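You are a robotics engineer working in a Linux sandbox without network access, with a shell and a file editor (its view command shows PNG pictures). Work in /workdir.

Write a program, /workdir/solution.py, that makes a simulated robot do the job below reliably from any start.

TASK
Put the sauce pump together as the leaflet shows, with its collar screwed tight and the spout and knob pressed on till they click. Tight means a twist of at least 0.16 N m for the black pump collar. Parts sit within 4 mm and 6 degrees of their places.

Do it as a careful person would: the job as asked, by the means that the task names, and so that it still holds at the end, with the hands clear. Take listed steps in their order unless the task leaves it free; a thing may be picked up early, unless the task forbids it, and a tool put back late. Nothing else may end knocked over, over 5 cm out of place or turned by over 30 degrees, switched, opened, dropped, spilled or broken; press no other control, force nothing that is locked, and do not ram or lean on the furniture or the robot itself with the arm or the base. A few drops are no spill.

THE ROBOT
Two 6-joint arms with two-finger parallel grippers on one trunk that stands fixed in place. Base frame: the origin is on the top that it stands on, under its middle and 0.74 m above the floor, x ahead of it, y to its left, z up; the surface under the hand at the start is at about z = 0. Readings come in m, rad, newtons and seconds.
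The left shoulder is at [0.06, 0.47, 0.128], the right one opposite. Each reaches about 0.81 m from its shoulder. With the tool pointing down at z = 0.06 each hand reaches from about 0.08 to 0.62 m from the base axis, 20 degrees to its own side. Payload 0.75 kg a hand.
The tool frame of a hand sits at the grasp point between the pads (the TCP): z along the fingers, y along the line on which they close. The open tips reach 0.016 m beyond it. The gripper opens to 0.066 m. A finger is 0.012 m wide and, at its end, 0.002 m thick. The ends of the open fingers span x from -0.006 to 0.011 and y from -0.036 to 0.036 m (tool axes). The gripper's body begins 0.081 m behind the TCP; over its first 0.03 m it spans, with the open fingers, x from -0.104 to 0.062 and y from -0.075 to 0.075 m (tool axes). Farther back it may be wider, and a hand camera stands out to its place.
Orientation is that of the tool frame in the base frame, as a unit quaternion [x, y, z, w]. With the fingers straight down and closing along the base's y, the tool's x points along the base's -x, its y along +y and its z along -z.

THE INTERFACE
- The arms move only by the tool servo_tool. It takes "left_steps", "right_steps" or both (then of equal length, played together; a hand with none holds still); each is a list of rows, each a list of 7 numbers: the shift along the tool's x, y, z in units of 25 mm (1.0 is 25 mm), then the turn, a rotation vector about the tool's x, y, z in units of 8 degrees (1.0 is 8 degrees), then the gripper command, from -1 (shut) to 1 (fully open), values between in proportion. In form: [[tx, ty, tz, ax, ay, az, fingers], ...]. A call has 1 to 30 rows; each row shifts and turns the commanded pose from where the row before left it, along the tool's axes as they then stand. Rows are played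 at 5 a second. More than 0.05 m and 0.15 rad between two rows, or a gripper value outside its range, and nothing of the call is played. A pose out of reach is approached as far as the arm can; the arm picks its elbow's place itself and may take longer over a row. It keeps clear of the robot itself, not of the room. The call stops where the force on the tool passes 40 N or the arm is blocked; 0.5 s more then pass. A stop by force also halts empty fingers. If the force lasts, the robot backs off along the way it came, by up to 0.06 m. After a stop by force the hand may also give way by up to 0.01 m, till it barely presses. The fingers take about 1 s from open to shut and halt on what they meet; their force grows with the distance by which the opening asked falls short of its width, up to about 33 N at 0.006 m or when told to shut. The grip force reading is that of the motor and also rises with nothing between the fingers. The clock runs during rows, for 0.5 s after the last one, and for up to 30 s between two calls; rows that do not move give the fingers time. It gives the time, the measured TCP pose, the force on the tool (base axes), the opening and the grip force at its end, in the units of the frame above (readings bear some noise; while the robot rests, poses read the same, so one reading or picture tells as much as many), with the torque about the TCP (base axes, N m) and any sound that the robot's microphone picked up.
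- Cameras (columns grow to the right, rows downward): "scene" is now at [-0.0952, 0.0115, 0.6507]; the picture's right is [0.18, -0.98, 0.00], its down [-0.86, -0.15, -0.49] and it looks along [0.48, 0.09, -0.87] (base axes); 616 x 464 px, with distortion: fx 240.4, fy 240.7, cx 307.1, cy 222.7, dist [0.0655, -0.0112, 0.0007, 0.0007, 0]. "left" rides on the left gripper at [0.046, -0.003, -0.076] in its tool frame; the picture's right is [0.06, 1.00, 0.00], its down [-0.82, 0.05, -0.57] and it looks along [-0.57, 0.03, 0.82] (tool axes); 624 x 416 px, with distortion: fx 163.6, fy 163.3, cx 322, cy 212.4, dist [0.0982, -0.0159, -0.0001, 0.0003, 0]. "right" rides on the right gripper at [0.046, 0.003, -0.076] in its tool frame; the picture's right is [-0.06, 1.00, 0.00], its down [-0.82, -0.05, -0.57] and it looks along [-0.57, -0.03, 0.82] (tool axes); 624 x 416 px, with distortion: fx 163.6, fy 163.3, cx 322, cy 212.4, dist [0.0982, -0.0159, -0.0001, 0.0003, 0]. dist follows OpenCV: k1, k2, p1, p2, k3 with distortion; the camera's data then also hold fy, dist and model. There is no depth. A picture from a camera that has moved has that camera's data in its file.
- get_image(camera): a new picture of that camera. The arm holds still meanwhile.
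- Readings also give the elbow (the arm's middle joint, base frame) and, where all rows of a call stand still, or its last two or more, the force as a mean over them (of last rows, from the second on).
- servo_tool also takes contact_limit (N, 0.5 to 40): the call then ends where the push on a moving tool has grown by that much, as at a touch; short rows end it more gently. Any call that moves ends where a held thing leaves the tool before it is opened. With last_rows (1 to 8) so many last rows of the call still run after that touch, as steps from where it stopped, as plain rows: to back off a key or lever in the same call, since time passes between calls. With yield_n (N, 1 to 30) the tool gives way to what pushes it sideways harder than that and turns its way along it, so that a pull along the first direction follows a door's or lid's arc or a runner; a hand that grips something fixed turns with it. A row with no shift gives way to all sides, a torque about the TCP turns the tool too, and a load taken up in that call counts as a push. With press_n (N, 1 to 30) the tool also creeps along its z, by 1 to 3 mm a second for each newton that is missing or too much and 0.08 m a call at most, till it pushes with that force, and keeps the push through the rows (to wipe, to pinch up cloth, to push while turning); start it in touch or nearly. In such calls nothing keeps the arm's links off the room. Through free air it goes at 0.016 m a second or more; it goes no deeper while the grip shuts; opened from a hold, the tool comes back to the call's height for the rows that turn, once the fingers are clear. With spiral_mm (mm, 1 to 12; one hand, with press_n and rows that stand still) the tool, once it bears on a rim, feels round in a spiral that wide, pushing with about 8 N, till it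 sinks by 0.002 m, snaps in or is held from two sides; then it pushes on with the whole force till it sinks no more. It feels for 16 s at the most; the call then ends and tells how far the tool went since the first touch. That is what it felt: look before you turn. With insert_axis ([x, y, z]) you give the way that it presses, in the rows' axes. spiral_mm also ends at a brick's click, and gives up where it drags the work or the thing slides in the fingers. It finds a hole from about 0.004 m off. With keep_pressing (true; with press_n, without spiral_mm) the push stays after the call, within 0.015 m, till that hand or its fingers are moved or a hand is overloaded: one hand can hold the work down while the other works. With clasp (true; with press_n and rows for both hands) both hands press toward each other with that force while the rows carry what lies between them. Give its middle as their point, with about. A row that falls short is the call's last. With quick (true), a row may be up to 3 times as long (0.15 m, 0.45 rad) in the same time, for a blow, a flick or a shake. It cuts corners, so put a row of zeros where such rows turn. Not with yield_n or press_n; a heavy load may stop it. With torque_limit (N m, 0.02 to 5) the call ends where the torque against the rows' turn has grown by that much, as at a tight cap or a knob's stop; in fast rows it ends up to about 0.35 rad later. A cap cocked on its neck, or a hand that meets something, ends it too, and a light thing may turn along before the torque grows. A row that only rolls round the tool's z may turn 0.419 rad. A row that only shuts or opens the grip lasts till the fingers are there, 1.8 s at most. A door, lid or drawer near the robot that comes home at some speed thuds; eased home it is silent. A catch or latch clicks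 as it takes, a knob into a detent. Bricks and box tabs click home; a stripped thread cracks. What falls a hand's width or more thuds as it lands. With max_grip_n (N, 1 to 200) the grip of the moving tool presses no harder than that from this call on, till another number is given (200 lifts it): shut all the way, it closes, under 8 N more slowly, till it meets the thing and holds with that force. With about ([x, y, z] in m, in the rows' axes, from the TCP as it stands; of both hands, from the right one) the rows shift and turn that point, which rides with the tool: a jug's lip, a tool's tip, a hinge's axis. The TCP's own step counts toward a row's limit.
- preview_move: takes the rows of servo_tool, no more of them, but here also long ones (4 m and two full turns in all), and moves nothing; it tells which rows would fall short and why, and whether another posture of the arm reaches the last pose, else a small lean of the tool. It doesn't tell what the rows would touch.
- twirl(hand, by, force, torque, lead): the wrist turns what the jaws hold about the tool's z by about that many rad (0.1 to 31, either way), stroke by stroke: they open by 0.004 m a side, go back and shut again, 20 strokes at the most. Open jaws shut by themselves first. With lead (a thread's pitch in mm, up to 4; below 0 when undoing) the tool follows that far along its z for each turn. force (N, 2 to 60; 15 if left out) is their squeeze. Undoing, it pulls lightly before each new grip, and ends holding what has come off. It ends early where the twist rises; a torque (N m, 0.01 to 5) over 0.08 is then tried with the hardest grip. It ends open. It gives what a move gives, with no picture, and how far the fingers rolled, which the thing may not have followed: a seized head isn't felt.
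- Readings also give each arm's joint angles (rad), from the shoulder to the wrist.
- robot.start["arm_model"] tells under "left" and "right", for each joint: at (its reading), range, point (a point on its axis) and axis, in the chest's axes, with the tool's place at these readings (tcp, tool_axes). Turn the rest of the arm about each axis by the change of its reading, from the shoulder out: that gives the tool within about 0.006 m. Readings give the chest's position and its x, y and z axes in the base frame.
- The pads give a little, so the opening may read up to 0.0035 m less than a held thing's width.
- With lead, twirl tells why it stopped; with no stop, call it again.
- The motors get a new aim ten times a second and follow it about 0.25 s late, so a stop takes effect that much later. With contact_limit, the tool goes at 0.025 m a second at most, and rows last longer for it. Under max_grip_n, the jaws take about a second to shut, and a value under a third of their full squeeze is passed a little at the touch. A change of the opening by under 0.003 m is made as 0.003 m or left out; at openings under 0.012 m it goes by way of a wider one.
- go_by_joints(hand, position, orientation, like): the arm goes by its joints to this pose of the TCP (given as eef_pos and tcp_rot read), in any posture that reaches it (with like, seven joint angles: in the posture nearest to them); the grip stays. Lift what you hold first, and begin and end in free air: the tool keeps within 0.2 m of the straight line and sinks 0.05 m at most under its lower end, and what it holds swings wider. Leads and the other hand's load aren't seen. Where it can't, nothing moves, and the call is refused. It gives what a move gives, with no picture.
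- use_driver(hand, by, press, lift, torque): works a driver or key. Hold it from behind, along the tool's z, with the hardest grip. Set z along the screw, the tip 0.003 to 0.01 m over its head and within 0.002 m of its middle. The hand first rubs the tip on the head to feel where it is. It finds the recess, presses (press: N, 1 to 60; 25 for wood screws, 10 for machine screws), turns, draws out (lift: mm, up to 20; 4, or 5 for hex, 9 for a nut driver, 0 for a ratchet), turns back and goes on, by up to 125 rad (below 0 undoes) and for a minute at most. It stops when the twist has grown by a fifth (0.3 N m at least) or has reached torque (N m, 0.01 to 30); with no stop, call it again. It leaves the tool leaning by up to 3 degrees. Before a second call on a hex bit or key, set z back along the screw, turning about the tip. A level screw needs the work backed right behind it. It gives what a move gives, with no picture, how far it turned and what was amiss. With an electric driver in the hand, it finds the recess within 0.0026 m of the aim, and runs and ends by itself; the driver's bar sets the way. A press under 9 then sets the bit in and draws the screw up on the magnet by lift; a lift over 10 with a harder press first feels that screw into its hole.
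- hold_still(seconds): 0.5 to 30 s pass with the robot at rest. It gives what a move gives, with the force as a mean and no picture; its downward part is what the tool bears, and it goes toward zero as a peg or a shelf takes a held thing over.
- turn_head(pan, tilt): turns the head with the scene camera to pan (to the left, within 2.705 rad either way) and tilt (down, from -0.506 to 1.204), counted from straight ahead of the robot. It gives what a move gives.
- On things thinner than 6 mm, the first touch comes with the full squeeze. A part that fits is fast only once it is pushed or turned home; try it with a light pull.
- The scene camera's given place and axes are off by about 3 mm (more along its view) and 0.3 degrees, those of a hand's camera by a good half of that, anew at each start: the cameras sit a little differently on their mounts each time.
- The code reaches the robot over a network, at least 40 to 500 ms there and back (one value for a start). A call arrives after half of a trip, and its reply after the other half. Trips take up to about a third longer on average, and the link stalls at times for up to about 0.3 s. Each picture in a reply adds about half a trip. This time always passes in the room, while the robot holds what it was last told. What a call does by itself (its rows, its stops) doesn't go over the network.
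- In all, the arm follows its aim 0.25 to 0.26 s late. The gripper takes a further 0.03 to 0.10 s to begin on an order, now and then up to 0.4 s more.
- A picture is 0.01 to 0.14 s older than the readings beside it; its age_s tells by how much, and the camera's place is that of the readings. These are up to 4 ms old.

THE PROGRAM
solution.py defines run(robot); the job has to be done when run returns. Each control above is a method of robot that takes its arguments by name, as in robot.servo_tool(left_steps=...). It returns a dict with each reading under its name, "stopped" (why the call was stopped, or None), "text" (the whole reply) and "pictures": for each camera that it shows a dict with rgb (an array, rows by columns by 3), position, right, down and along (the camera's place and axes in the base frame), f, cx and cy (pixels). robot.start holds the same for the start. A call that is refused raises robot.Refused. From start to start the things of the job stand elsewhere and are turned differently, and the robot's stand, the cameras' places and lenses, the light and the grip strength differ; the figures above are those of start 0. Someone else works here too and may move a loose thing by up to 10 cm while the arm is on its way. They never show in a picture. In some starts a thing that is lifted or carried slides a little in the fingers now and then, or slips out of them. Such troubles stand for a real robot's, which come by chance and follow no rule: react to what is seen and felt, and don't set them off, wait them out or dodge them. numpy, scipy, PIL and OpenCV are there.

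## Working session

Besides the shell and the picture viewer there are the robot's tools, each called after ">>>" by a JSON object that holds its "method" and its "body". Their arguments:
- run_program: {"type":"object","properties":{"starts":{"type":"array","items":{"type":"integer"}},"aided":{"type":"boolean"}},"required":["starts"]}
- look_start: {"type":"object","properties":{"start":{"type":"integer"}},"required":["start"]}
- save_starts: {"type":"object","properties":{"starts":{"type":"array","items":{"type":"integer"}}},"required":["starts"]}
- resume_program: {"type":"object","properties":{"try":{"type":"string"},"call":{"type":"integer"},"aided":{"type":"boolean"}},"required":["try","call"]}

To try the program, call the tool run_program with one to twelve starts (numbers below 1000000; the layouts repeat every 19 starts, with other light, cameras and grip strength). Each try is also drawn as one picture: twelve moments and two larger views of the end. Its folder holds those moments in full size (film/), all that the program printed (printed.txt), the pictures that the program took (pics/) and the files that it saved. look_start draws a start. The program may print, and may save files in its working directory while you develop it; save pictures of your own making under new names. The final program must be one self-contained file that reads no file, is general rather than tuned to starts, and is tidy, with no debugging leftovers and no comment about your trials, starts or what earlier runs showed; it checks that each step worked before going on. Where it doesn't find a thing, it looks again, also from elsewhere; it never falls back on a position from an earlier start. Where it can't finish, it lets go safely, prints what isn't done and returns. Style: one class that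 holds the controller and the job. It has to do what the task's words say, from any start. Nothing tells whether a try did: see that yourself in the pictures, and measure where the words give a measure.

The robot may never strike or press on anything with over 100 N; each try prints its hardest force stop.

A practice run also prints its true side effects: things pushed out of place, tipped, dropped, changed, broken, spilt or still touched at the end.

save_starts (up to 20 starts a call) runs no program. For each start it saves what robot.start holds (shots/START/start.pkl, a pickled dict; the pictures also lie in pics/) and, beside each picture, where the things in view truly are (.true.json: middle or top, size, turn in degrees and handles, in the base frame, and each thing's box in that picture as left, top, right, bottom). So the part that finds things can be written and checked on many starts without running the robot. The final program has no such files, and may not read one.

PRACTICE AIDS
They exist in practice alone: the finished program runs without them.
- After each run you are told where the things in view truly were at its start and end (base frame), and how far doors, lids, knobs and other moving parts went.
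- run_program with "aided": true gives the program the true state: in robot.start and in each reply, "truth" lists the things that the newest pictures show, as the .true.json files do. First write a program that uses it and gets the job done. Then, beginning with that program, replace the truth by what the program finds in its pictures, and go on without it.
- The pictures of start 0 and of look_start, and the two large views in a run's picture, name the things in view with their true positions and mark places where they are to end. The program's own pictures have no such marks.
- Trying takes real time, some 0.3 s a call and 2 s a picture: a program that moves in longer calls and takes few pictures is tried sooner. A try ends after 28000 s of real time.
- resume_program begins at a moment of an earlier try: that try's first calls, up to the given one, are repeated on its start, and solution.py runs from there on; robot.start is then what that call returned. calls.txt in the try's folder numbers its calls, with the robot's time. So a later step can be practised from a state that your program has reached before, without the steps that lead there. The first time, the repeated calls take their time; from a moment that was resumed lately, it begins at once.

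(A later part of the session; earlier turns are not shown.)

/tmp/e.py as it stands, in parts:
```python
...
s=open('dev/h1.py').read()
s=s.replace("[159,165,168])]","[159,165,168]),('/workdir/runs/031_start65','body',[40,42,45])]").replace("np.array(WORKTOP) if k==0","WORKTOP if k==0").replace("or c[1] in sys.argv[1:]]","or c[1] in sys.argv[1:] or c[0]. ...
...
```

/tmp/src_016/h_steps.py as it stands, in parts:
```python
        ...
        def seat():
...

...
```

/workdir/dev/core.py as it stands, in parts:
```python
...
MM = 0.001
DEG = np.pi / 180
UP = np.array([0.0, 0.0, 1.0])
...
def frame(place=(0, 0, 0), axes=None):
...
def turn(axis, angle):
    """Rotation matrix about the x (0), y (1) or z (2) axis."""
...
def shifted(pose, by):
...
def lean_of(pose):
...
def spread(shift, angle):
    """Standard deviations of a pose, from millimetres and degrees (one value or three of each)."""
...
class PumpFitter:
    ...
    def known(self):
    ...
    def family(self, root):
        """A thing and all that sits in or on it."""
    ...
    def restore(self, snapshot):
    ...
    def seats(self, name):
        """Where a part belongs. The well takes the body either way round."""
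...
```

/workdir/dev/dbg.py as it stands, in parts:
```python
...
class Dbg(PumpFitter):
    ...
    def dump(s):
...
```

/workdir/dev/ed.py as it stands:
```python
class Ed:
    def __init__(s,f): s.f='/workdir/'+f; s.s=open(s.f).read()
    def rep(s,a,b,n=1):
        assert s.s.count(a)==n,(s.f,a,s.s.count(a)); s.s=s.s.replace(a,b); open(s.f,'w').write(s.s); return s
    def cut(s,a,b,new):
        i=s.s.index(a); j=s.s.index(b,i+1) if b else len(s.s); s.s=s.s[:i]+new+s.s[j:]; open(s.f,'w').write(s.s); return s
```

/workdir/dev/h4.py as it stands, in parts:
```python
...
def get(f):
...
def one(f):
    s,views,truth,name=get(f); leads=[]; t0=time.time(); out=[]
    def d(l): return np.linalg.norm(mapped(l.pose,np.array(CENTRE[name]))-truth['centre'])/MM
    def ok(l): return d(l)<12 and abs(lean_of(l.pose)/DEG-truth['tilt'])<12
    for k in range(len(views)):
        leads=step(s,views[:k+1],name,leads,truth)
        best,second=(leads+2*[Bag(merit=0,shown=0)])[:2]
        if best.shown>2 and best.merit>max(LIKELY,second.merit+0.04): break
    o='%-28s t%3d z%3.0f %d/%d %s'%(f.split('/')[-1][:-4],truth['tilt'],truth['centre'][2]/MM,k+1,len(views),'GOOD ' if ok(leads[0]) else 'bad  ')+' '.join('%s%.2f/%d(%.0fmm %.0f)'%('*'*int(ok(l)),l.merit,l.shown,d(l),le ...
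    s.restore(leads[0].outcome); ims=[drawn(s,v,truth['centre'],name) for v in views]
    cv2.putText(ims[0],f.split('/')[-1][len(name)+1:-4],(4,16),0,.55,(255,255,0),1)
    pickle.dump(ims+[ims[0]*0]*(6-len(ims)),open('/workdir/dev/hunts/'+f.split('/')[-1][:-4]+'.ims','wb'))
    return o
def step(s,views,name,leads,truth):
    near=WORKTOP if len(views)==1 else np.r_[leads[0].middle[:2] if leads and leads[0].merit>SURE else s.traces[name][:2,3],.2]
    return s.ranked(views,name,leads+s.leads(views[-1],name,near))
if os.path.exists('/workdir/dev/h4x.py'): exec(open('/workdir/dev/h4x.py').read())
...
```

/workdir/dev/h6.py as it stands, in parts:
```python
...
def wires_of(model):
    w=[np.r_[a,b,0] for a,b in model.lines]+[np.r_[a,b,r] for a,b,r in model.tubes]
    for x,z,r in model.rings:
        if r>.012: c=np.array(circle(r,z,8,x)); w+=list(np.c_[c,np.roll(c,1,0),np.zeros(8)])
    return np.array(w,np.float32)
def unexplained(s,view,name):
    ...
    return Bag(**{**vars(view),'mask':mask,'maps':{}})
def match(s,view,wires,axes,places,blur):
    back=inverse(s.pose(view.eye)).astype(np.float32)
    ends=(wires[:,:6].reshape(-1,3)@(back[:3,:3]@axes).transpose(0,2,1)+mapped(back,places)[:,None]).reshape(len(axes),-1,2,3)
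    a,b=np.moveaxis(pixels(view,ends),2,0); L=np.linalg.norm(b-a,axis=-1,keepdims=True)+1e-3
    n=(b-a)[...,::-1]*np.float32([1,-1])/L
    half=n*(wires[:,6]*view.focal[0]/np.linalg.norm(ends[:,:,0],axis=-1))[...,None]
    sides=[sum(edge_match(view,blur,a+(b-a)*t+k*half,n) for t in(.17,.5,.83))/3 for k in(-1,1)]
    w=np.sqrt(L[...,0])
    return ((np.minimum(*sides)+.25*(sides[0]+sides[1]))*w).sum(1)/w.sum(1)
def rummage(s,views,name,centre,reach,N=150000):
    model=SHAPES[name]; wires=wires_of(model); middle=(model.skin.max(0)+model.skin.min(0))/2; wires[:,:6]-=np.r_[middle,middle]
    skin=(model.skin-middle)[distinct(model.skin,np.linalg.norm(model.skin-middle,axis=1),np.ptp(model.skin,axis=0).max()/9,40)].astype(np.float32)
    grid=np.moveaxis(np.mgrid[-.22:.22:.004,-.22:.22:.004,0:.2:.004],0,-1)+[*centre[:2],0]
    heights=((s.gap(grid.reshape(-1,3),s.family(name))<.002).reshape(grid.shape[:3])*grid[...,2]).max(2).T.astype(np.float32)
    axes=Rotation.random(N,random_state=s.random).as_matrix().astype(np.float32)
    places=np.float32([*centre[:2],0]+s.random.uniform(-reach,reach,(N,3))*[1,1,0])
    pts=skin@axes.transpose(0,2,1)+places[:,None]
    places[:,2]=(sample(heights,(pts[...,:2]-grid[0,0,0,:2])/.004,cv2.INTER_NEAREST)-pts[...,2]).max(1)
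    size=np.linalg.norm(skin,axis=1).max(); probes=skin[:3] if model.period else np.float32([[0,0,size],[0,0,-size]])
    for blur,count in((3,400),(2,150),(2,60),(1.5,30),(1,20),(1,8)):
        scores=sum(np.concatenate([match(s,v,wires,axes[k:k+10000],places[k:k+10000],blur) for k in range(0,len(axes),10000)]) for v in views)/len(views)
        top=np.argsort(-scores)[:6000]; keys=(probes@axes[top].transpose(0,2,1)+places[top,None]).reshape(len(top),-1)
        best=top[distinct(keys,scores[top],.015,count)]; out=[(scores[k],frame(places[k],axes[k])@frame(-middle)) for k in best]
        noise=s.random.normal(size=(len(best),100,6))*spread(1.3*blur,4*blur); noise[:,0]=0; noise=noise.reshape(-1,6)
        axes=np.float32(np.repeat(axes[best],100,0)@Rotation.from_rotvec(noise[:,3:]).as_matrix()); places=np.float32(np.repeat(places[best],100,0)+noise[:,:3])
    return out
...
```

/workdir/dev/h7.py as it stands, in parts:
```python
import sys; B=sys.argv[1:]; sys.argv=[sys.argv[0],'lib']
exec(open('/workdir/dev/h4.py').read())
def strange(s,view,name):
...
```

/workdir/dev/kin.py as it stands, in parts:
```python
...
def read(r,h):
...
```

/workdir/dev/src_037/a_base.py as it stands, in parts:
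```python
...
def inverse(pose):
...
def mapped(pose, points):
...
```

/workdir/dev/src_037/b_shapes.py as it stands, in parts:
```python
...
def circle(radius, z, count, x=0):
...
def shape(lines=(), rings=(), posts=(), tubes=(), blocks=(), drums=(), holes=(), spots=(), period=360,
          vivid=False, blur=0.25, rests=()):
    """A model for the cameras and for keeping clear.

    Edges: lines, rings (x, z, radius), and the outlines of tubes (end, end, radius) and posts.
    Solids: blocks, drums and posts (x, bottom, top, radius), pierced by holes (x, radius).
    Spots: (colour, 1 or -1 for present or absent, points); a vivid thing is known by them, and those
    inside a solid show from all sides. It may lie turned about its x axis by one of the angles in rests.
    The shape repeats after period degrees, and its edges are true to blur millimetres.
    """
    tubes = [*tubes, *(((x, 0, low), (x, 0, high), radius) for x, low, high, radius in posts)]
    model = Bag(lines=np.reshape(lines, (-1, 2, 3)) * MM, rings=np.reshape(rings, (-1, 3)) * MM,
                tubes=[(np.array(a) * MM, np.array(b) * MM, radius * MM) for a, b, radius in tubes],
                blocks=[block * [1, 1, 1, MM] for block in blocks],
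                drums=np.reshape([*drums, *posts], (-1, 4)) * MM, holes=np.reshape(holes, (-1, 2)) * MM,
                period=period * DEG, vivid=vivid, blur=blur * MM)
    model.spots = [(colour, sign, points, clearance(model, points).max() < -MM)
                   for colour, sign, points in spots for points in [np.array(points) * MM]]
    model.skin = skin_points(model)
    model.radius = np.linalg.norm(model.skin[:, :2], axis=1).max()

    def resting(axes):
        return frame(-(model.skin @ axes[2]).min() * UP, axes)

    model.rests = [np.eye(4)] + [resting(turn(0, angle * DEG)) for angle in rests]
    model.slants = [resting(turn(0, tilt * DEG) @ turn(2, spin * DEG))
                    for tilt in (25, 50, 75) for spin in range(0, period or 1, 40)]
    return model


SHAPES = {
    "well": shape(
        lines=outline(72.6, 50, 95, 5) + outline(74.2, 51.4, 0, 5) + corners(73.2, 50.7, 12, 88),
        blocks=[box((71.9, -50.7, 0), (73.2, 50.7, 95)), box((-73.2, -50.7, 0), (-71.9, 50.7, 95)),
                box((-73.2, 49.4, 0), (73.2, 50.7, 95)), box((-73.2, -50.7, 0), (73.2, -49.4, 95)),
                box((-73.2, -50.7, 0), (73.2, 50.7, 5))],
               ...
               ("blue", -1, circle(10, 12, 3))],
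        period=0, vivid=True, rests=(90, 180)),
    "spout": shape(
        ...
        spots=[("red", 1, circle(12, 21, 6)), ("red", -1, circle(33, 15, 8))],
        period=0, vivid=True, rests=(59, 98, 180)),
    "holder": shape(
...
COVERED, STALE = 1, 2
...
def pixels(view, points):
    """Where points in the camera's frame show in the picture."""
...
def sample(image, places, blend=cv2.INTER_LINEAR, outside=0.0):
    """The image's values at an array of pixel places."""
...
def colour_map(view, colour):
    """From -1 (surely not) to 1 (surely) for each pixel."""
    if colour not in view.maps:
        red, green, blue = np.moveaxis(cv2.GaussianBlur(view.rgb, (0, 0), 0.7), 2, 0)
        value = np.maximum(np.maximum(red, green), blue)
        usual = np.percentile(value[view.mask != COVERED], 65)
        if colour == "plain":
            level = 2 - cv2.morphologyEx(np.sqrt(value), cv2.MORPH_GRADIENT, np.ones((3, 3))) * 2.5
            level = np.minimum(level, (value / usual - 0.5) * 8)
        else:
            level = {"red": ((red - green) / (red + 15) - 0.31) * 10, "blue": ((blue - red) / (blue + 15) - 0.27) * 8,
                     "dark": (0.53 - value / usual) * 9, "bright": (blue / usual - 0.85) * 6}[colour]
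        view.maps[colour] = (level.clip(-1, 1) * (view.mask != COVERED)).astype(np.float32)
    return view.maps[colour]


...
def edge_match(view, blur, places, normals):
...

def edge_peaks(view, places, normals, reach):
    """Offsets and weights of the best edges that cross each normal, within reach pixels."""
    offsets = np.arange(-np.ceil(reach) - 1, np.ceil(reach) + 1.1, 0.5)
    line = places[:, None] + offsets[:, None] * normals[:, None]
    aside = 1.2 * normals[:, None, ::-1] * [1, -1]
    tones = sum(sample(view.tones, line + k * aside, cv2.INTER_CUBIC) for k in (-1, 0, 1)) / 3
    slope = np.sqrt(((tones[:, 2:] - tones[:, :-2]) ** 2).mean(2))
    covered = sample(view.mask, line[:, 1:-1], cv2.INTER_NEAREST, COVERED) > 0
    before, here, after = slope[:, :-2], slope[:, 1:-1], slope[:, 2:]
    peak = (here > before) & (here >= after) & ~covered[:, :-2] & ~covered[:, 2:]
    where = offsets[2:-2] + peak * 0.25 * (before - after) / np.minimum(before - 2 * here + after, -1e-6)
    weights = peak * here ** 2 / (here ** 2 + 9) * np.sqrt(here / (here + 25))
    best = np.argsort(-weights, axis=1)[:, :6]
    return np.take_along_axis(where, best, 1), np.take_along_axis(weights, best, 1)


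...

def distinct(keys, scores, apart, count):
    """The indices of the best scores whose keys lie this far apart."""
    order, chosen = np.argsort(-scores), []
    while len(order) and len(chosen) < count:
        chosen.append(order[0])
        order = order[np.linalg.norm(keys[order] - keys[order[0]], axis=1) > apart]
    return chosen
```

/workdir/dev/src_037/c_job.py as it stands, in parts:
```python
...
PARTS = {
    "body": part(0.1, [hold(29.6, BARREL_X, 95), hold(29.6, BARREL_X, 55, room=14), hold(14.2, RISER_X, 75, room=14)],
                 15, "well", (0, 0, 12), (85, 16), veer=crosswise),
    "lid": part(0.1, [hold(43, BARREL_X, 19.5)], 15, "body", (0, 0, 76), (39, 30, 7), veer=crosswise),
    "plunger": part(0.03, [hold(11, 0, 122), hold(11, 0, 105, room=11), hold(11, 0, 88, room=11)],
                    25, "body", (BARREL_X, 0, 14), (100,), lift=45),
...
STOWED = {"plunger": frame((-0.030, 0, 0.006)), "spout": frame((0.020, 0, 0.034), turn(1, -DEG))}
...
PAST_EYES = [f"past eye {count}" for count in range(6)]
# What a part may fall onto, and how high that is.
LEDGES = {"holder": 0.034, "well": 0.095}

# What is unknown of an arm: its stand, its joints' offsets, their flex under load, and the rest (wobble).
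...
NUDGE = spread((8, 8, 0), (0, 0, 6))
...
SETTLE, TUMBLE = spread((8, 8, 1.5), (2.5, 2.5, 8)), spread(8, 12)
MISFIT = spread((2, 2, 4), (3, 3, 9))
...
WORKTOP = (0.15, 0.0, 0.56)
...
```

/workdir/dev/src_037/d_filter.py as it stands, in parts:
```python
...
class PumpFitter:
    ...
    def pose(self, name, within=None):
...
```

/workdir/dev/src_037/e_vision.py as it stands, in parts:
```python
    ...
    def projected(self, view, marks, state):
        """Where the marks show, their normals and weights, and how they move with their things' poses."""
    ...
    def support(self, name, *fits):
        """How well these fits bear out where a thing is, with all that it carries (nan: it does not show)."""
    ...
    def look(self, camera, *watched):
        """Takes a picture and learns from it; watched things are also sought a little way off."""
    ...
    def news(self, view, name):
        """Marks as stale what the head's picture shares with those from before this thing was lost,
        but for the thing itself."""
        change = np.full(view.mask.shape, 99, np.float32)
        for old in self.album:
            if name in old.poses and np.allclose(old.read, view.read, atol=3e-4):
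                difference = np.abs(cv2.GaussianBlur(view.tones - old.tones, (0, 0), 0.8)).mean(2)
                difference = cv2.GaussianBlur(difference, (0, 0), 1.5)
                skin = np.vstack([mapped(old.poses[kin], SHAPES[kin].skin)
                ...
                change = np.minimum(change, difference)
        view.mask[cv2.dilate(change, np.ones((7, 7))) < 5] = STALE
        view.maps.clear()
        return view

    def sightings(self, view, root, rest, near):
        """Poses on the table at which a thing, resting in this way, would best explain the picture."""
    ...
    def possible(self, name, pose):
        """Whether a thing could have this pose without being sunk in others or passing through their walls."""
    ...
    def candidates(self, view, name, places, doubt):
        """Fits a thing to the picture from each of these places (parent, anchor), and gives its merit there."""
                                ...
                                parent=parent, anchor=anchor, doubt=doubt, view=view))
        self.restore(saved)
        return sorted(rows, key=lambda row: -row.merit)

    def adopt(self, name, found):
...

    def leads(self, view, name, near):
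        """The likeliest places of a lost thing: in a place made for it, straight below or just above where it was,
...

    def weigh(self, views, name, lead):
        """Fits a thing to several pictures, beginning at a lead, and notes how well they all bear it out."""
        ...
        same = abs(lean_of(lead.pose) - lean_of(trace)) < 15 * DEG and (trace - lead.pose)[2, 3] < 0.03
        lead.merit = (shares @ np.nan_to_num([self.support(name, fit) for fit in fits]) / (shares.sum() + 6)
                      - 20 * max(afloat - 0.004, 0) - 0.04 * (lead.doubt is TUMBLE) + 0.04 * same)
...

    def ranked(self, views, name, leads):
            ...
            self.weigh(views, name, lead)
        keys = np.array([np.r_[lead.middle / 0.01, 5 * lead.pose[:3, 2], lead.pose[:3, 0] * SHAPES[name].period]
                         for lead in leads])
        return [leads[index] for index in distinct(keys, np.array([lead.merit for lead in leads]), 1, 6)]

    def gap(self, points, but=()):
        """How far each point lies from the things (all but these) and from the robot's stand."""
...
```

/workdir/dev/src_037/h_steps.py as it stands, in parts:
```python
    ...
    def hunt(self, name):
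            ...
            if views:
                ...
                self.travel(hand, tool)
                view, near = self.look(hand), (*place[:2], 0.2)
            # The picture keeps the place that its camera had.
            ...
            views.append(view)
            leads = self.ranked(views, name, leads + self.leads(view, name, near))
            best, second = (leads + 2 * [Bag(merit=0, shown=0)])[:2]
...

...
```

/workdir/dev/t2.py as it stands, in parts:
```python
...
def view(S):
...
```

View /workdir/dev/v.png

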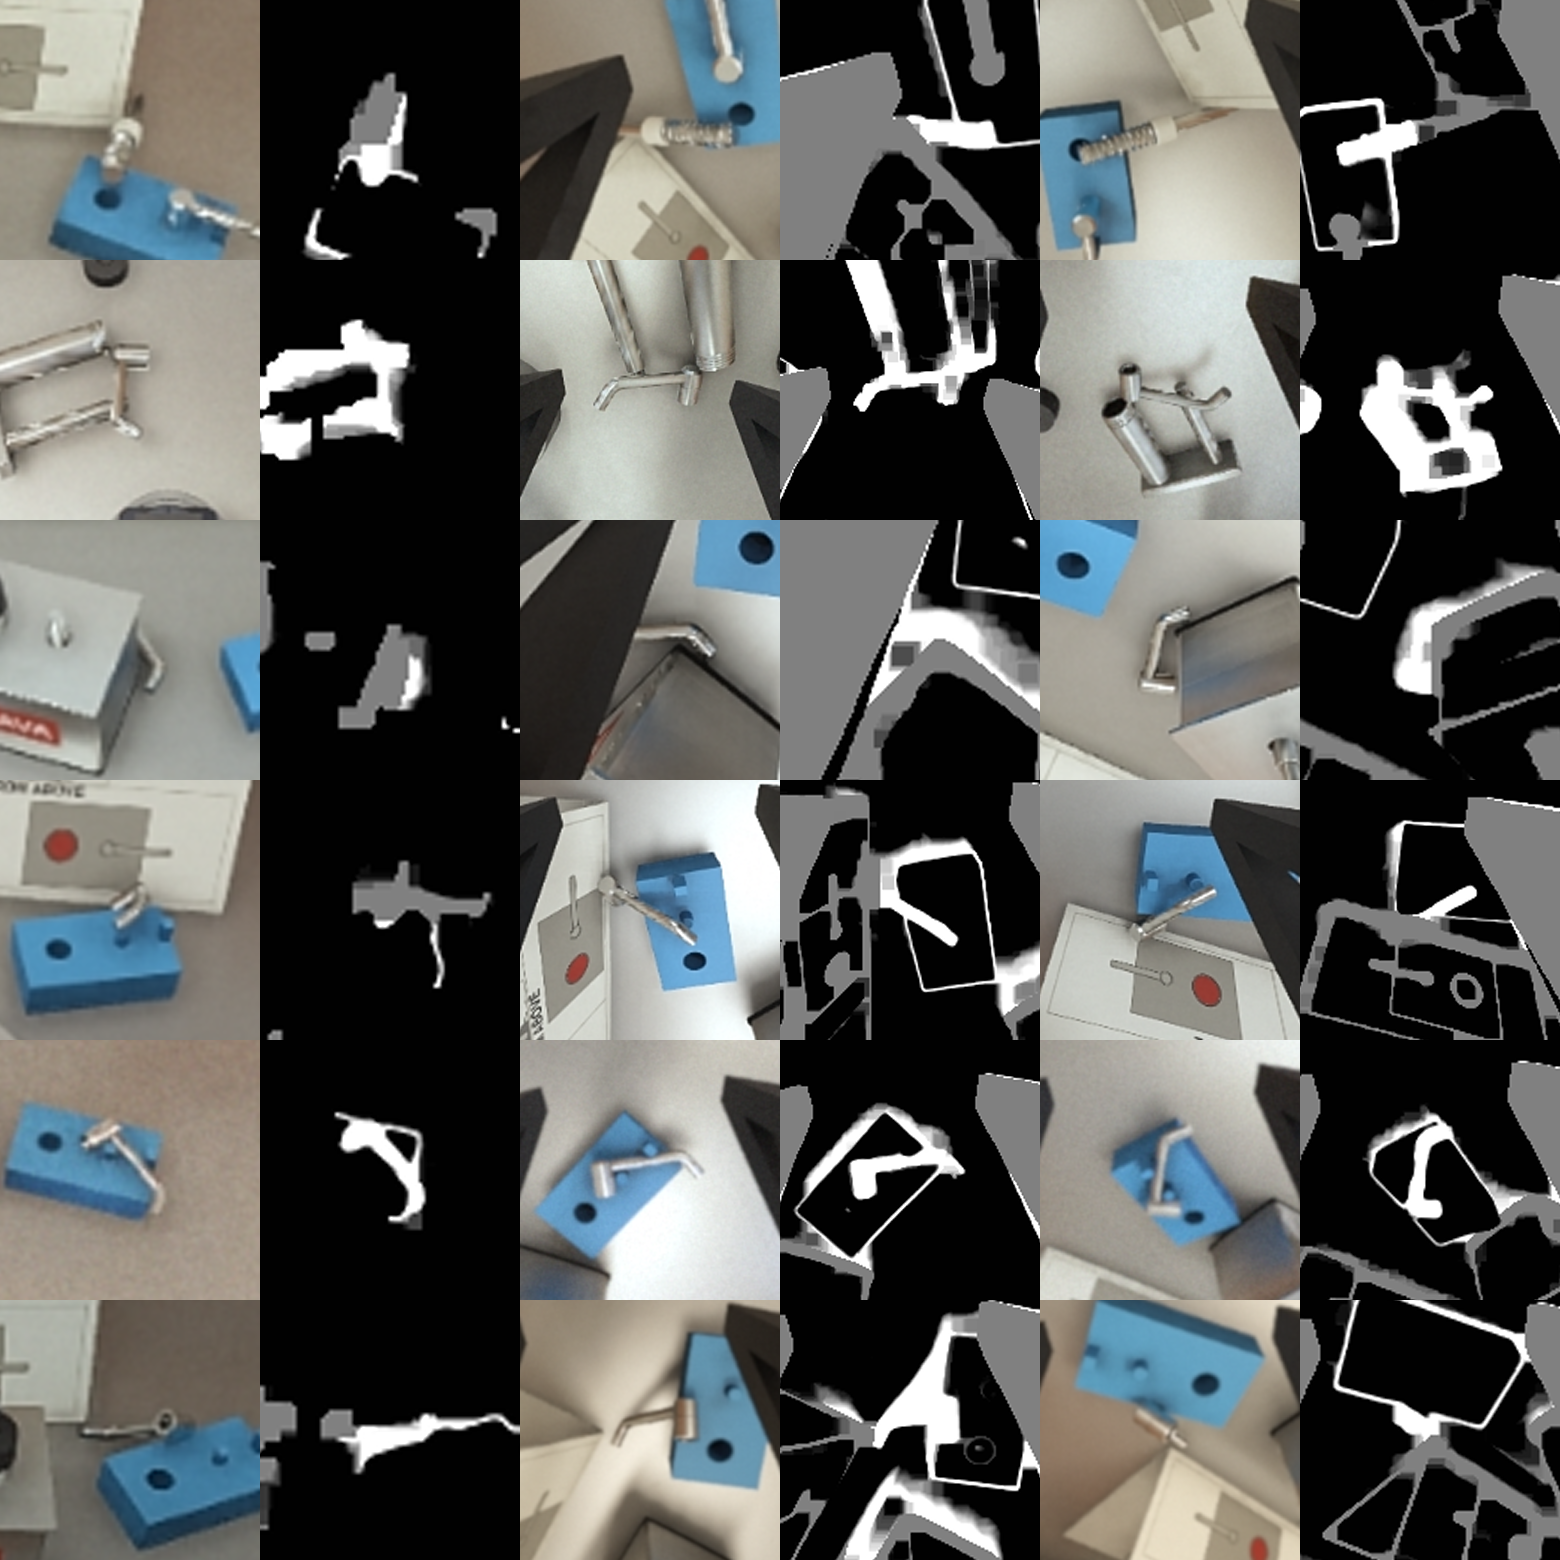

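```bash
cd /workdir; python3 - <<'EOF'
exec(open('dev/ed.py').read())
Ed('dev/h6.py').cut("def match(","def rummage(",'''def busy(view,blur):
    if ('busy',blur) not in view.maps:
        tones=cv2.GaussianBlur(view.tones,(0,0),.8); k=np.ones((3,3),np.uint8)
        e=cv2.erode(cv2.morphologyEx(cv2.morphologyEx(tones,cv2.MORPH_GRADIENT,k).mean(2),cv2.MORPH_CLOSE,np.ones((5,5),np.uint8)),k)
        level=np.minimum((np.log2(e/(1.5*np.median(e)+6))*1.5).clip(-1,1),1-2*colour_map(view,'blue').clip(0))
        level=np.where(view.mask==STALE,np.minimum(level,0),level)*(view.mask!=COVERED)
        view.maps['busy',blur]=cv2.GaussianBlur(np.float32(level),(0,0),blur/2)
    return view.maps['busy',blur]
LAM=float(os.environ.get('LAM',.5))
def match(s,view,wires,axes,places,blur):
    back=inverse(s.pose(view.eye)).astype(np.float32)
    ends=(wires[:,:6].reshape(-1,3)@(back[:3,:3]@axes).transpose(0,2,1)+mapped(back,places)[:,None]).reshape(len(axes),-1,2,3)
    a,b=np.moveaxis(pixels(view,ends),2,0); L=np.linalg.norm(b-a,axis=-1,keepdims=True)+1e-3
    n=(b-a)[...,::-1]*np.float32([1,-1])/L; scale=view.focal[0]/np.linalg.norm(ends[:,:,0],axis=-1)
    half=n*(wires[:,6]*scale)[...,None]; pts=[a+(b-a)*t for t in(.05,.35,.65,.95)]
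    sides=[sum(edge_match(view,blur,p+k*half,n) for p in pts)/4 for k in(-1,1)]
    inner=sum(sample(busy(view,blur),p+k*half) for p in pts for k in(-.6,.6))/8
    true=np.linalg.norm(wires[:,:3]-wires[:,3:6],axis=1); w=np.minimum(L[...,0]/scale/true,1); share=np.sqrt(true*(wires[:,6]+.003)); share/=share.sum()
    return ((np.minimum(*sides)+.25*(sides[0]+sides[1]))*w+LAM*inner*np.where(inner>0,w,1))@share
''').rep("return np.array(w,np.float32)","if model is SHAPES['plunger']: w.append((0,0,0,0,0,.0615,.009))\n    return np.array(w,np.float32)").rep("        top=np.argsort(-scores)[:6000]","        scores+=30*np.minimum((axes[:,2]@skin.T).min(1)+places[:,2]+.003,0)\n        top=np.argsort(-scores)[:6000]")
EOF
timeout 560 python3 dev/h6.py spout_ plunger_037
```

```text
plunger_037_start1_165     t 88 z 11 |2: 0.93 0.92 0.90 0.89 0.88 |3: 0.83 *0.83 0.77 0.76 0.75 6s
plunger_037_start2_176     t111 z 30 |2: 0.35 0.34 0.33 0.32 0.32 |3: 0.36 0.36 0.36 *0.35 0.35 7s
plunger_037_start2_202     t111 z 30 |2: 0.78 0.72 0.71 0.68 0.68 |3: 0.48 *0.45 0.44 *0.42 0.40 6s
plunger_037_start5_151     t 88 z 11 |2: *1.09 *1.04 *1.01 *1.00 0.95 |3: *0.99 *0.93 *0.92 *0.90 *0.90 6s
plunger_037_start6_143     t 88 z 11 |2: 0.66 0.65 0.64 0.63 0.62 |3: 0.34 0.33 0.33 0.32 0.32 5s
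plunger_037_start7_166     t 88 z 11 |2: 0.91 0.85 *0.84 0.81 0.81 |3: 0.92 0.87 0.84 *0.84 0.84 6s
spout_023_start1_121       t 90 z  7 |2: *1.02 *0.97 0.94 0.91 0.89 |3: *0.85 *0.83 0.83 0.76 0.73 5s
spout_023_start2_116       t 90 z  7 |2: *0.80 *0.78 0.77 *0.75 *0.74 |3: *0.88 *0.85 0.80 0.80 *0.77 5s
spout_023_start3_123       t 93 z  8 |2: *0.90 0.86 *0.84 0.84 *0.84 |3: *0.84 *0.79 0.78 *0.72 *0.70 5s
spout_024_start10_111      t 89 z 23 |2: 0.95 *0.95 0.92 0.90 0.90 |3: 0.88 0.85 0.85 0.85 0.85 5s
spout_024_start13_129      t 90 z  7 |2: *0.64 0.58 *0.58 0.55 *0.55 |3: *0.83 *0.72 0.72 0.67 *0.66 5s
spout_024_start5_121       t 90 z  7 |2: *0.96 0.93 0.87 0.86 *0.85 |3: *0.95 *0.92 0.90 *0.85 *0.84 5s
spout_026_start1_442       t177 z 13 |2: *0.71 *0.61 0.58 *0.57 *0.57 |3: *0.74 *0.61 *0.61 0.56 *0.54 5s
spout_033_start4_573       t  0 z129 |2: *0.48 *0.47 0.46 *0.46 *0.45 |3: *0.51 0.47 *0.45 0.44 0.43 5s
spout_034_start12_460      t 90 z  7 |2: 0.49 0.48 0.46 0.46 0.45 |3: 0.50 *0.48 *0.47 0.47 0.47 6s
spout_037_start17_363      t 54 z 38 |2: 0.50 *0.50 0.50 0.49 0.49 |3: *0.53 *0.51 *0.50 *0.48 0.48 5s
spout_037_start17_386      t 50 z 37 |2: *0.57 *0.55 *0.55 *0.53 *0.52 |3: *0.66 *0.65 *0.59 0.57 *0.55 5s
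spout_037_start1_442       t 90 z  7 |2: *0.81 0.77 0.77 0.73 *0.72 |3: *0.85 *0.77 0.77 0.71 0.70 6s
spout_037_start1_499       t 90 z  7 |2: *0.91 0.87 0.83 *0.79 *0.78 |3: *0.93 0.84 0.84 *0.81 0.80 5s
spout_037_start2_482       t 90 z  7 |2: *1.07 0.98 *0.92 0.91 0.88 |3: *1.01 0.92 *0.85 *0.82 0.78 5s
spout_037_start3_379       t 90 z 41 |2: *0.85 0.78 0.77 0.75 0.74 |3: 0.76 *0.73 0.71 0.69 0.69 5s
spout_037_start3_408       t 90 z 41 |2: 0.83 0.81 *0.79 *0.76 0.74 |3: *0.84 0.80 0.74 0.73 0.73 5s
spout_037_start3_435       t 90 z 41 |2: *0.87 0.83 *0.82 *0.82 0.79 |3: *0.83 0.74 0.74 0.72 *0.67 6s
spout_037_start4_407       t 90 z  7 |2: 0.93 *0.89 *0.87 0.83 0.80 |3: *0.98 0.88 *0.86 *0.84 0.82 6s
spout_037_start5_439       t  1 z 15 |2: 0.76 0.74 0.71 *0.70 0.70 |3: 0.67 *0.61 0.61 0.60 0.60 5s
spout_037_start7_455       t125 z 27 |2: 0.72 0.72 0.70 0.70 0.68 |3: *0.52 *0.48 *0.48 *0.45 0.45 5s
```

```bash
cd /workdir; python3 - <<'EOF'
exec(open('dev/ed.py').read())
b=Ed('src/b_shapes.py')
b.rep("""          vivid=False, blur=0.25, rests=()):""","""          vivid=False, fill="busy", blur=0.25, rests=()):""")
b.rep("""    inside a solid show from all sides. It may lie turned about its x axis by one of the angles in rests.
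    The shape repeats after period degrees, and its edges are true to blur millimetres.
""","""    inside a solid show from all sides. Its round solids have the colour fill.
    It may lie turned about its x axis by one of the angles in rests.
    The shape repeats after period degrees, and its edges are true to blur millimetres.
""")
b.rep("period=period * DEG, vivid=vivid, blur=blur * MM)","period=period * DEG, vivid=vivid, fill=fill, blur=blur * MM)")
b.cut("    model.radius = np.linalg.norm(model.skin[:, :2]","SHAPES = {",'''    model.radius = np.linalg.norm(model.skin[:, :2], axis=1).max()
    model.middle = (model.skin.min(0) + model.skin.max(0)) / 2
    model.rests = [np.eye(4)] + [frame(-(model.skin @ axes[2]).min() * UP, axes)
                                 for angle in rests for axes in [turn(0, angle * DEG)]]
    # A rough model for wide searches: rods (end, end, radius), of which lines and rings are the thinnest.
    chords = [pair for x, z, radius in rings if radius > 12
              for points in [circle(radius, z, 8, x)] for pair in zip(points, np.roll(points, 1, axis=0))]
    model.rods = MM * np.array([(*a, *b, 0) for a, b in (*lines, *chords)] + [(*a, *b, r) for a, b, r in tubes]
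                               + [(x, 0, low, x, 0, high, radius) for x, low, high, radius in drums if high > low + 5])
    return model


''')
b.rep('''        period=0, vivid=True, rests=(90, 180)),''','''        period=0, vivid=True, fill="dark", rests=(90, 180)),''')
b.rep('''        period=0, vivid=True, rests=(59, 98, 180)),''','''        period=0, vivid=True, fill="red", rests=(59, 98, 180)),''')
b.rep('''            level = np.minimum(level, (value / usual - 0.5) * 8)
''','''            level = np.minimum(level, (value / usual - 0.5) * 8)
        elif colour == "busy":
            level = cv2.morphologyEx(cv2.GaussianBlur(view.tones, (0, 0), 0.8), cv2.MORPH_GRADIENT, np.ones((3, 3)))
            level = cv2.erode(cv2.dilate(level.mean(2), np.ones((5, 5))), np.ones((7, 7)))
            level = 1.5 * np.log2((level + 0.01) / (1.5 * np.median(level) + 6))
            level = np.minimum(level, (1 - 2 * colour_map(view, "blue").clip(0)).clip(-1, view.mask != STALE))
''')
b.rep('''def edge_peaks(view''','''def rod_match(view, camera, model, axes, places, blur):
    """How well a model's rods suit a picture, by their outlines and their colour, at each of many poses."""
    back, radii = np.float32(inverse(camera)), np.float32(model.rods[:, 6])
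    ends = np.float32(model.rods[:, :6]).reshape(-1, 3) @ (back[:3, :3] @ axes).swapaxes(1, 2)
    ends += mapped(back, places)[:, None]
    starts, steps = pixels(view, ends[:, ::2]), pixels(view, ends[:, 1::2])
    steps -= starts
    spans, scales = np.linalg.norm(steps, axis=-1) + 1e-3, view.focal[0] / np.linalg.norm(ends[:, ::2], axis=-1)
    normals = steps[..., ::-1] * np.float32([1, -1]) / spans[..., None]
    points = np.stack([starts + share * steps for share in (0.05, 0.35, 0.65, 0.95)])
    aside = normals * (radii * scales)[..., None]
    sides = [edge_match(view, blur, points + side * aside, normals).mean(0) for side in (-1, 1)]
    colours = cv2.GaussianBlur(colour_map(view, model.fill), (0, 0), blur / 2)
    fill = np.mean([sample(colours, points + side * aside).mean(0) for side in (-0.6, 0.6)], axis=0)
    lengths = np.linalg.norm(model.rods[:, :3] - model.rods[:, 3:6], axis=1)
    shown, weights = np.minimum(spans / scales / lengths, 1), np.sqrt(lengths * (radii + 0.003))
    scores = (np.minimum(*sides) + sum(sides) / 4) * shown + np.minimum(fill, fill * shown) / 2
    return scores @ weights / weights.sum()


def edge_peaks(view''')
b.rep('''def distinct(keys, scores, apart, count):''','''def pose_keys(model, axes, places):
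    """Keys that lie less than 1 apart for poses of a model that are much alike."""
    return np.c_[(places + axes @ model.middle) / 0.01, 5 * axes[..., 2], axes[..., 0] * model.period]


def distinct(keys, scores, apart, count):''')
e=Ed('src/e_vision.py')
e.rep('''        """Marks as stale what the head's picture shares with those from before this thing was lost,
        but for the thing itself."""
''','''        """Marks as stale the edges of known things, and what the picture shares with those that the head took
        before this thing was lost, but for the thing itself."""
''')
e.rep('''        view.maps.clear()
''','''        if self.known():
            marks = self.marks(view, self.known(), self.state)
            ends = [self.projected(view, Bag(**{**vars(marks), "points": marks.points + share * marks.steps}),
                                   self.state).places for share in (-0.5, 0.5)]
            lines = cv2.polylines(0 * view.mask, np.stack(ends, 1).round().astype(np.int32), False, 1, 2)
            view.mask[lines > view.mask] = STALE
        view.maps.clear()
''')
e.cut("    def leads(self, view, name, near):","    def weigh(",'''    def rummage(self, views, name, centre):
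        """Poses round a centre, any way up on whatever is there, that suit all the pictures best (a random search)."""
        model, count = SHAPES[name], 120000
        grid = np.moveaxis(np.mgrid[-0.24:0.24:0.004, -0.24:0.24:0.004, 0:0.2:0.004], 0, -1) + [*centre[:2], 0]
        solid = self.gap(grid.reshape(-1, 3), self.family(name)).reshape(grid.shape[:3]) < 0.002
        heights = np.float32((solid * grid[..., 2]).max(2).T)
        offsets = np.linalg.norm(model.skin - model.middle, axis=1)
        skin = np.float32(model.skin[distinct(model.skin, offsets, offsets.max() / 4, 40)])
        axes = np.float32(Rotation.from_quat(self.random.normal(size=(count, 4))).as_matrix())
        places = np.float32(self.random.uniform(-0.11, 0.11, (count, 3)) + [*centre[:2], 0] - axes @ model.middle)
        points = skin @ axes.swapaxes(1, 2) + places[:, None]
        below = sample(heights, (points - grid[0, 0, 0])[..., :2] / 0.004, cv2.INTER_NEAREST)
        places[:, 2] += (below - points[..., 2]).max(1)
        for blur, kept in (3, 400), (2, 150), (2, 60), (1.5, 30), (1, 20), (1, 6):
            scores = np.concatenate([
                np.mean([rod_match(view, self.pose(view.eye), model, *batch, blur) for view in views], axis=0)
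                for batch in zip(np.array_split(axes, len(axes) // 2000), np.array_split(places, len(axes) // 2000))])
            scores += 30 * np.minimum((axes[:, 2] @ skin.T).min(1) + places[:, 2] + 0.003, 0)
            best = np.argsort(-scores)[:6000]
            best = np.repeat(best[distinct(pose_keys(model, axes[best], places[best]), scores[best], 1, kept)], 100)
            noise = self.random.normal(size=(len(best), 6)) * spread(1.3 * blur, 4 * blur)
            noise[::100] = 0
            turned = axes[best] @ Rotation.from_rotvec(noise[:, 3:]).as_matrix()
            axes, places = np.float32(turned), np.float32(places[best] + noise[:, :3]
                                                          + (axes[best] - turned) @ model.middle)
        return [frame(place, Rotation.from_matrix(axes).as_matrix()) for place, axes in zip(places[::100], axes[::100])]

    def leads(self, views, name, near):
        """The likeliest places of a lost thing: in a place made for it, straight below or just above where it was,
        lying any way up on the table, or on or against something else."""
        model, trace, view = SHAPES[name], self.traces[name], views[-1]
        homes = [(seat.base, seat.anchor) for seat in self.seats(name)] if name in PARTS else []
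        homes += [("holder", STOWED[name])] if name in STOWED else []
        groups = [([(base, anchor)], MISFIT) for base, anchor in homes if base in self.known()]
        groups.append(([(None, shifted(trace, -fall * UP)) for fall in np.arange(-0.024, trace[2, 3], 0.012)], TUMBLE))
        for rest in model.rests:
            places = self.sightings(view, name, rest, near)
            groups += [(places, SETTLE), (places, TUMBLE)] if name in PARTS else [(places, NUDGE)]
        leads = [lead for group in groups for lead in self.candidates(view, name, *group)[:3]]
        centres = [trace[:2, 3] if near is WORKTOP else near[:2]]
        centres += [self.pose(ledge)[:2, 3] for ledge in ("holder", "well") if ledge in self.known()]
        centres = [centres[index] for index in distinct(np.array(centres), -np.arange(len(centres)), 0.04, 3)]
        return sorted(leads, key=lambda lead: -lead.merit)[:12] + [
            Bag(parent=None, anchor=pose, doubt=TUMBLE, view=view) for centre in centres if name in PARTS
            for pose in self.rummage(views, name, centre) if self.possible(name, pose)]

''')
e.rep('''        keys = np.array([np.r_[lead.middle / 0.01, 5 * lead.pose[:3, 2], lead.pose[:3, 0] * SHAPES[name].period]
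                         for lead in leads])
''','''        poses = np.array([lead.pose for lead in leads])
        keys = pose_keys(SHAPES[name], poses[:, :3, :3], poses[:, :3, 3])
''')
e.rep('''        self.restore(saved)

    def ranked''','''        lead.rough = np.mean([rod_match(view, self.pose(view.eye), SHAPES[name], lead.pose[None, :3, :3],
                                        lead.pose[None, :3, 3], 1) for view in views])
        self.restore(saved)

    def ranked''')
Ed('src/c_job.py').rep('''# What a part may fall onto, and how high that is.
LEDGES = {"holder": 0.034, "well": 0.095}
''','')
h=Ed('src/h_steps.py')
h.rep("view, near = self.look(hand), (*place[:2], 0.2)","view, near = self.news(self.look(hand), name), (*place[:2], 0.2)")
h.rep("self.leads(view, name, near)","self.leads(views, name, near)")
Ed('dev/h4.py').rep("return s.ranked(views,name,leads+s.leads(views[-1],name,near))","""s.news(views[-1],name); leads=leads+s.leads(views,name,near); out=s.ranked(views,name,leads)
    s.log=getattr(s,'log',[])+[[(np.linalg.norm(mapped(l.pose,np.array(CENTRE[name]))-truth['centre'])/MM,lean_of(l.pose)/DEG-truth['tilt'],l.merit,l.rough,l.shown,l.doubt is TUMBLE) for l in leads]]; return out""").rep("    return o\n","    pickle.dump(s.log,open(f[:-4]+'.log','wb')); return o\n").rep("'%s%.2f/%d(%.0fmm %.0f)'%('*'*int(ok(l)),l.merit,","'%s%.2f r%.2f/%d(%.0fmm %.0f)'%('*'*int(ok(l)),l.merit,l.rough,")
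EOF
cat src/*.py > dev/core.py; timeout 570 python3 dev/h4.py spout_037 plunger_037_start2
```

```text
plunger_037_start2_176       t111 z 30 6/6 GOOD *0.62 r0.36/6(5mm 111) 0.57 r0.15/6(23mm 110) 0.56 r0.21/6(35mm 110) 126s
plunger_037_start2_202       t111 z 30 3/3 GOOD *0.61 r0.47/3(5mm 111) 0.53 r0.37/3(21mm 107) 0.47 r-0.09/2(34mm 92) 54s
spout_037_start17_363        t 54 z 38 3/3 GOOD *0.60 r0.53/3(6mm 52) *0.60 r0.61/3(5mm 50) 0.58 r0.56/3(6mm 69) 67s
spout_037_start17_386        t 50 z 37 4/4 GOOD *0.63 r0.65/4(4mm 50) 0.61 r0.11/1(216mm 4) 0.61 r0.51/4(7mm 80) 87s
spout_037_start1_442         t 90 z  7 3/3 GOOD *0.79 r0.79/3(4mm 93) 0.71 r0.73/3(4mm 77) 0.69 r0.72/3(3mm 112) 63s
spout_037_start1_499         t 90 z  7 3/3 GOOD *0.79 r0.83/3(3mm 92) 0.71 r0.43/3(6mm 3) 0.71 r0.85/3(3mm 77) 79s
spout_037_start2_482         t 90 z  7 3/3 GOOD *0.80 r0.93/3(4mm 88) 0.70 r0.41/3(11mm 178) *0.70 r0.93/3(6mm 101) 76s
spout_037_start3_379         t 90 z 41 6/6 bad  0.59 r-0.20/5(19mm 3) *0.58 r0.51/5(2mm 91) 0.58 r-0.26/5(22mm 10) 148s
spout_037_start3_408         t 90 z 41 4/6 GOOD *0.67 r0.90/4(5mm 96) 0.63 r-0.14/4(23mm 9) 0.61 r-0.19/4(26mm 10) 85s
spout_037_start3_435         t 90 z 41 4/4 GOOD *0.64 r0.68/4(1mm 97) 0.58 r-0.22/4(29mm 9) 0.55 r-0.04/4(61mm 5) 85s
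spout_037_start4_407         t 90 z  7 3/3 GOOD *0.76 r1.00/3(5mm 90) 0.71 r0.95/3(5mm 104) 0.68 r0.48/3(12mm 175) 74s
spout_037_start5_439         t  1 z 15 3/3 GOOD *0.79 r0.65/3(3mm 2) 0.73 r0.59/3(1mm 175) 0.70 r0.51/3(3mm 15) 78s
```

```bash
cd /workdir; python3 - <<'EOF'
exec(open('dev/ed.py').read())
e=Ed('src/e_vision.py')
e.cut("        lead.merit = (shares @ np.nan_to_num","        self.restore(saved)\n\n    def ranked",'''        rough = [rod_match(view, self.pose(view.eye), SHAPES[name], lead.pose[None, :3, :3], lead.pose[None, :3, 3], 1)
                 for view in views]
        lead.rough = shares @ np.ravel(rough) / (shares.sum() + 6)
        lead.merit = (shares @ np.nan_to_num([self.support(name, fit) for fit in fits]) / (shares.sum() + 6)
                      + 0.15 * (lead.rough - 0.4)
                      - 20 * max(afloat - 0.004, 0) - 0.04 * (lead.doubt is TUMBLE) + 0.04 * same)
''')
EOF
cat src/*.py > dev/core.py; (time python3 dev/h4.py) > dev/h4_new.out 2>&1 &
sleep 570
```

```text
(no output)
```

```bash
sleep 578
```

```text
(no output)
```

```bash
sleep 578
```

```text
(no output)
```

```bash
sleep 578
```

```text
(no output)
```

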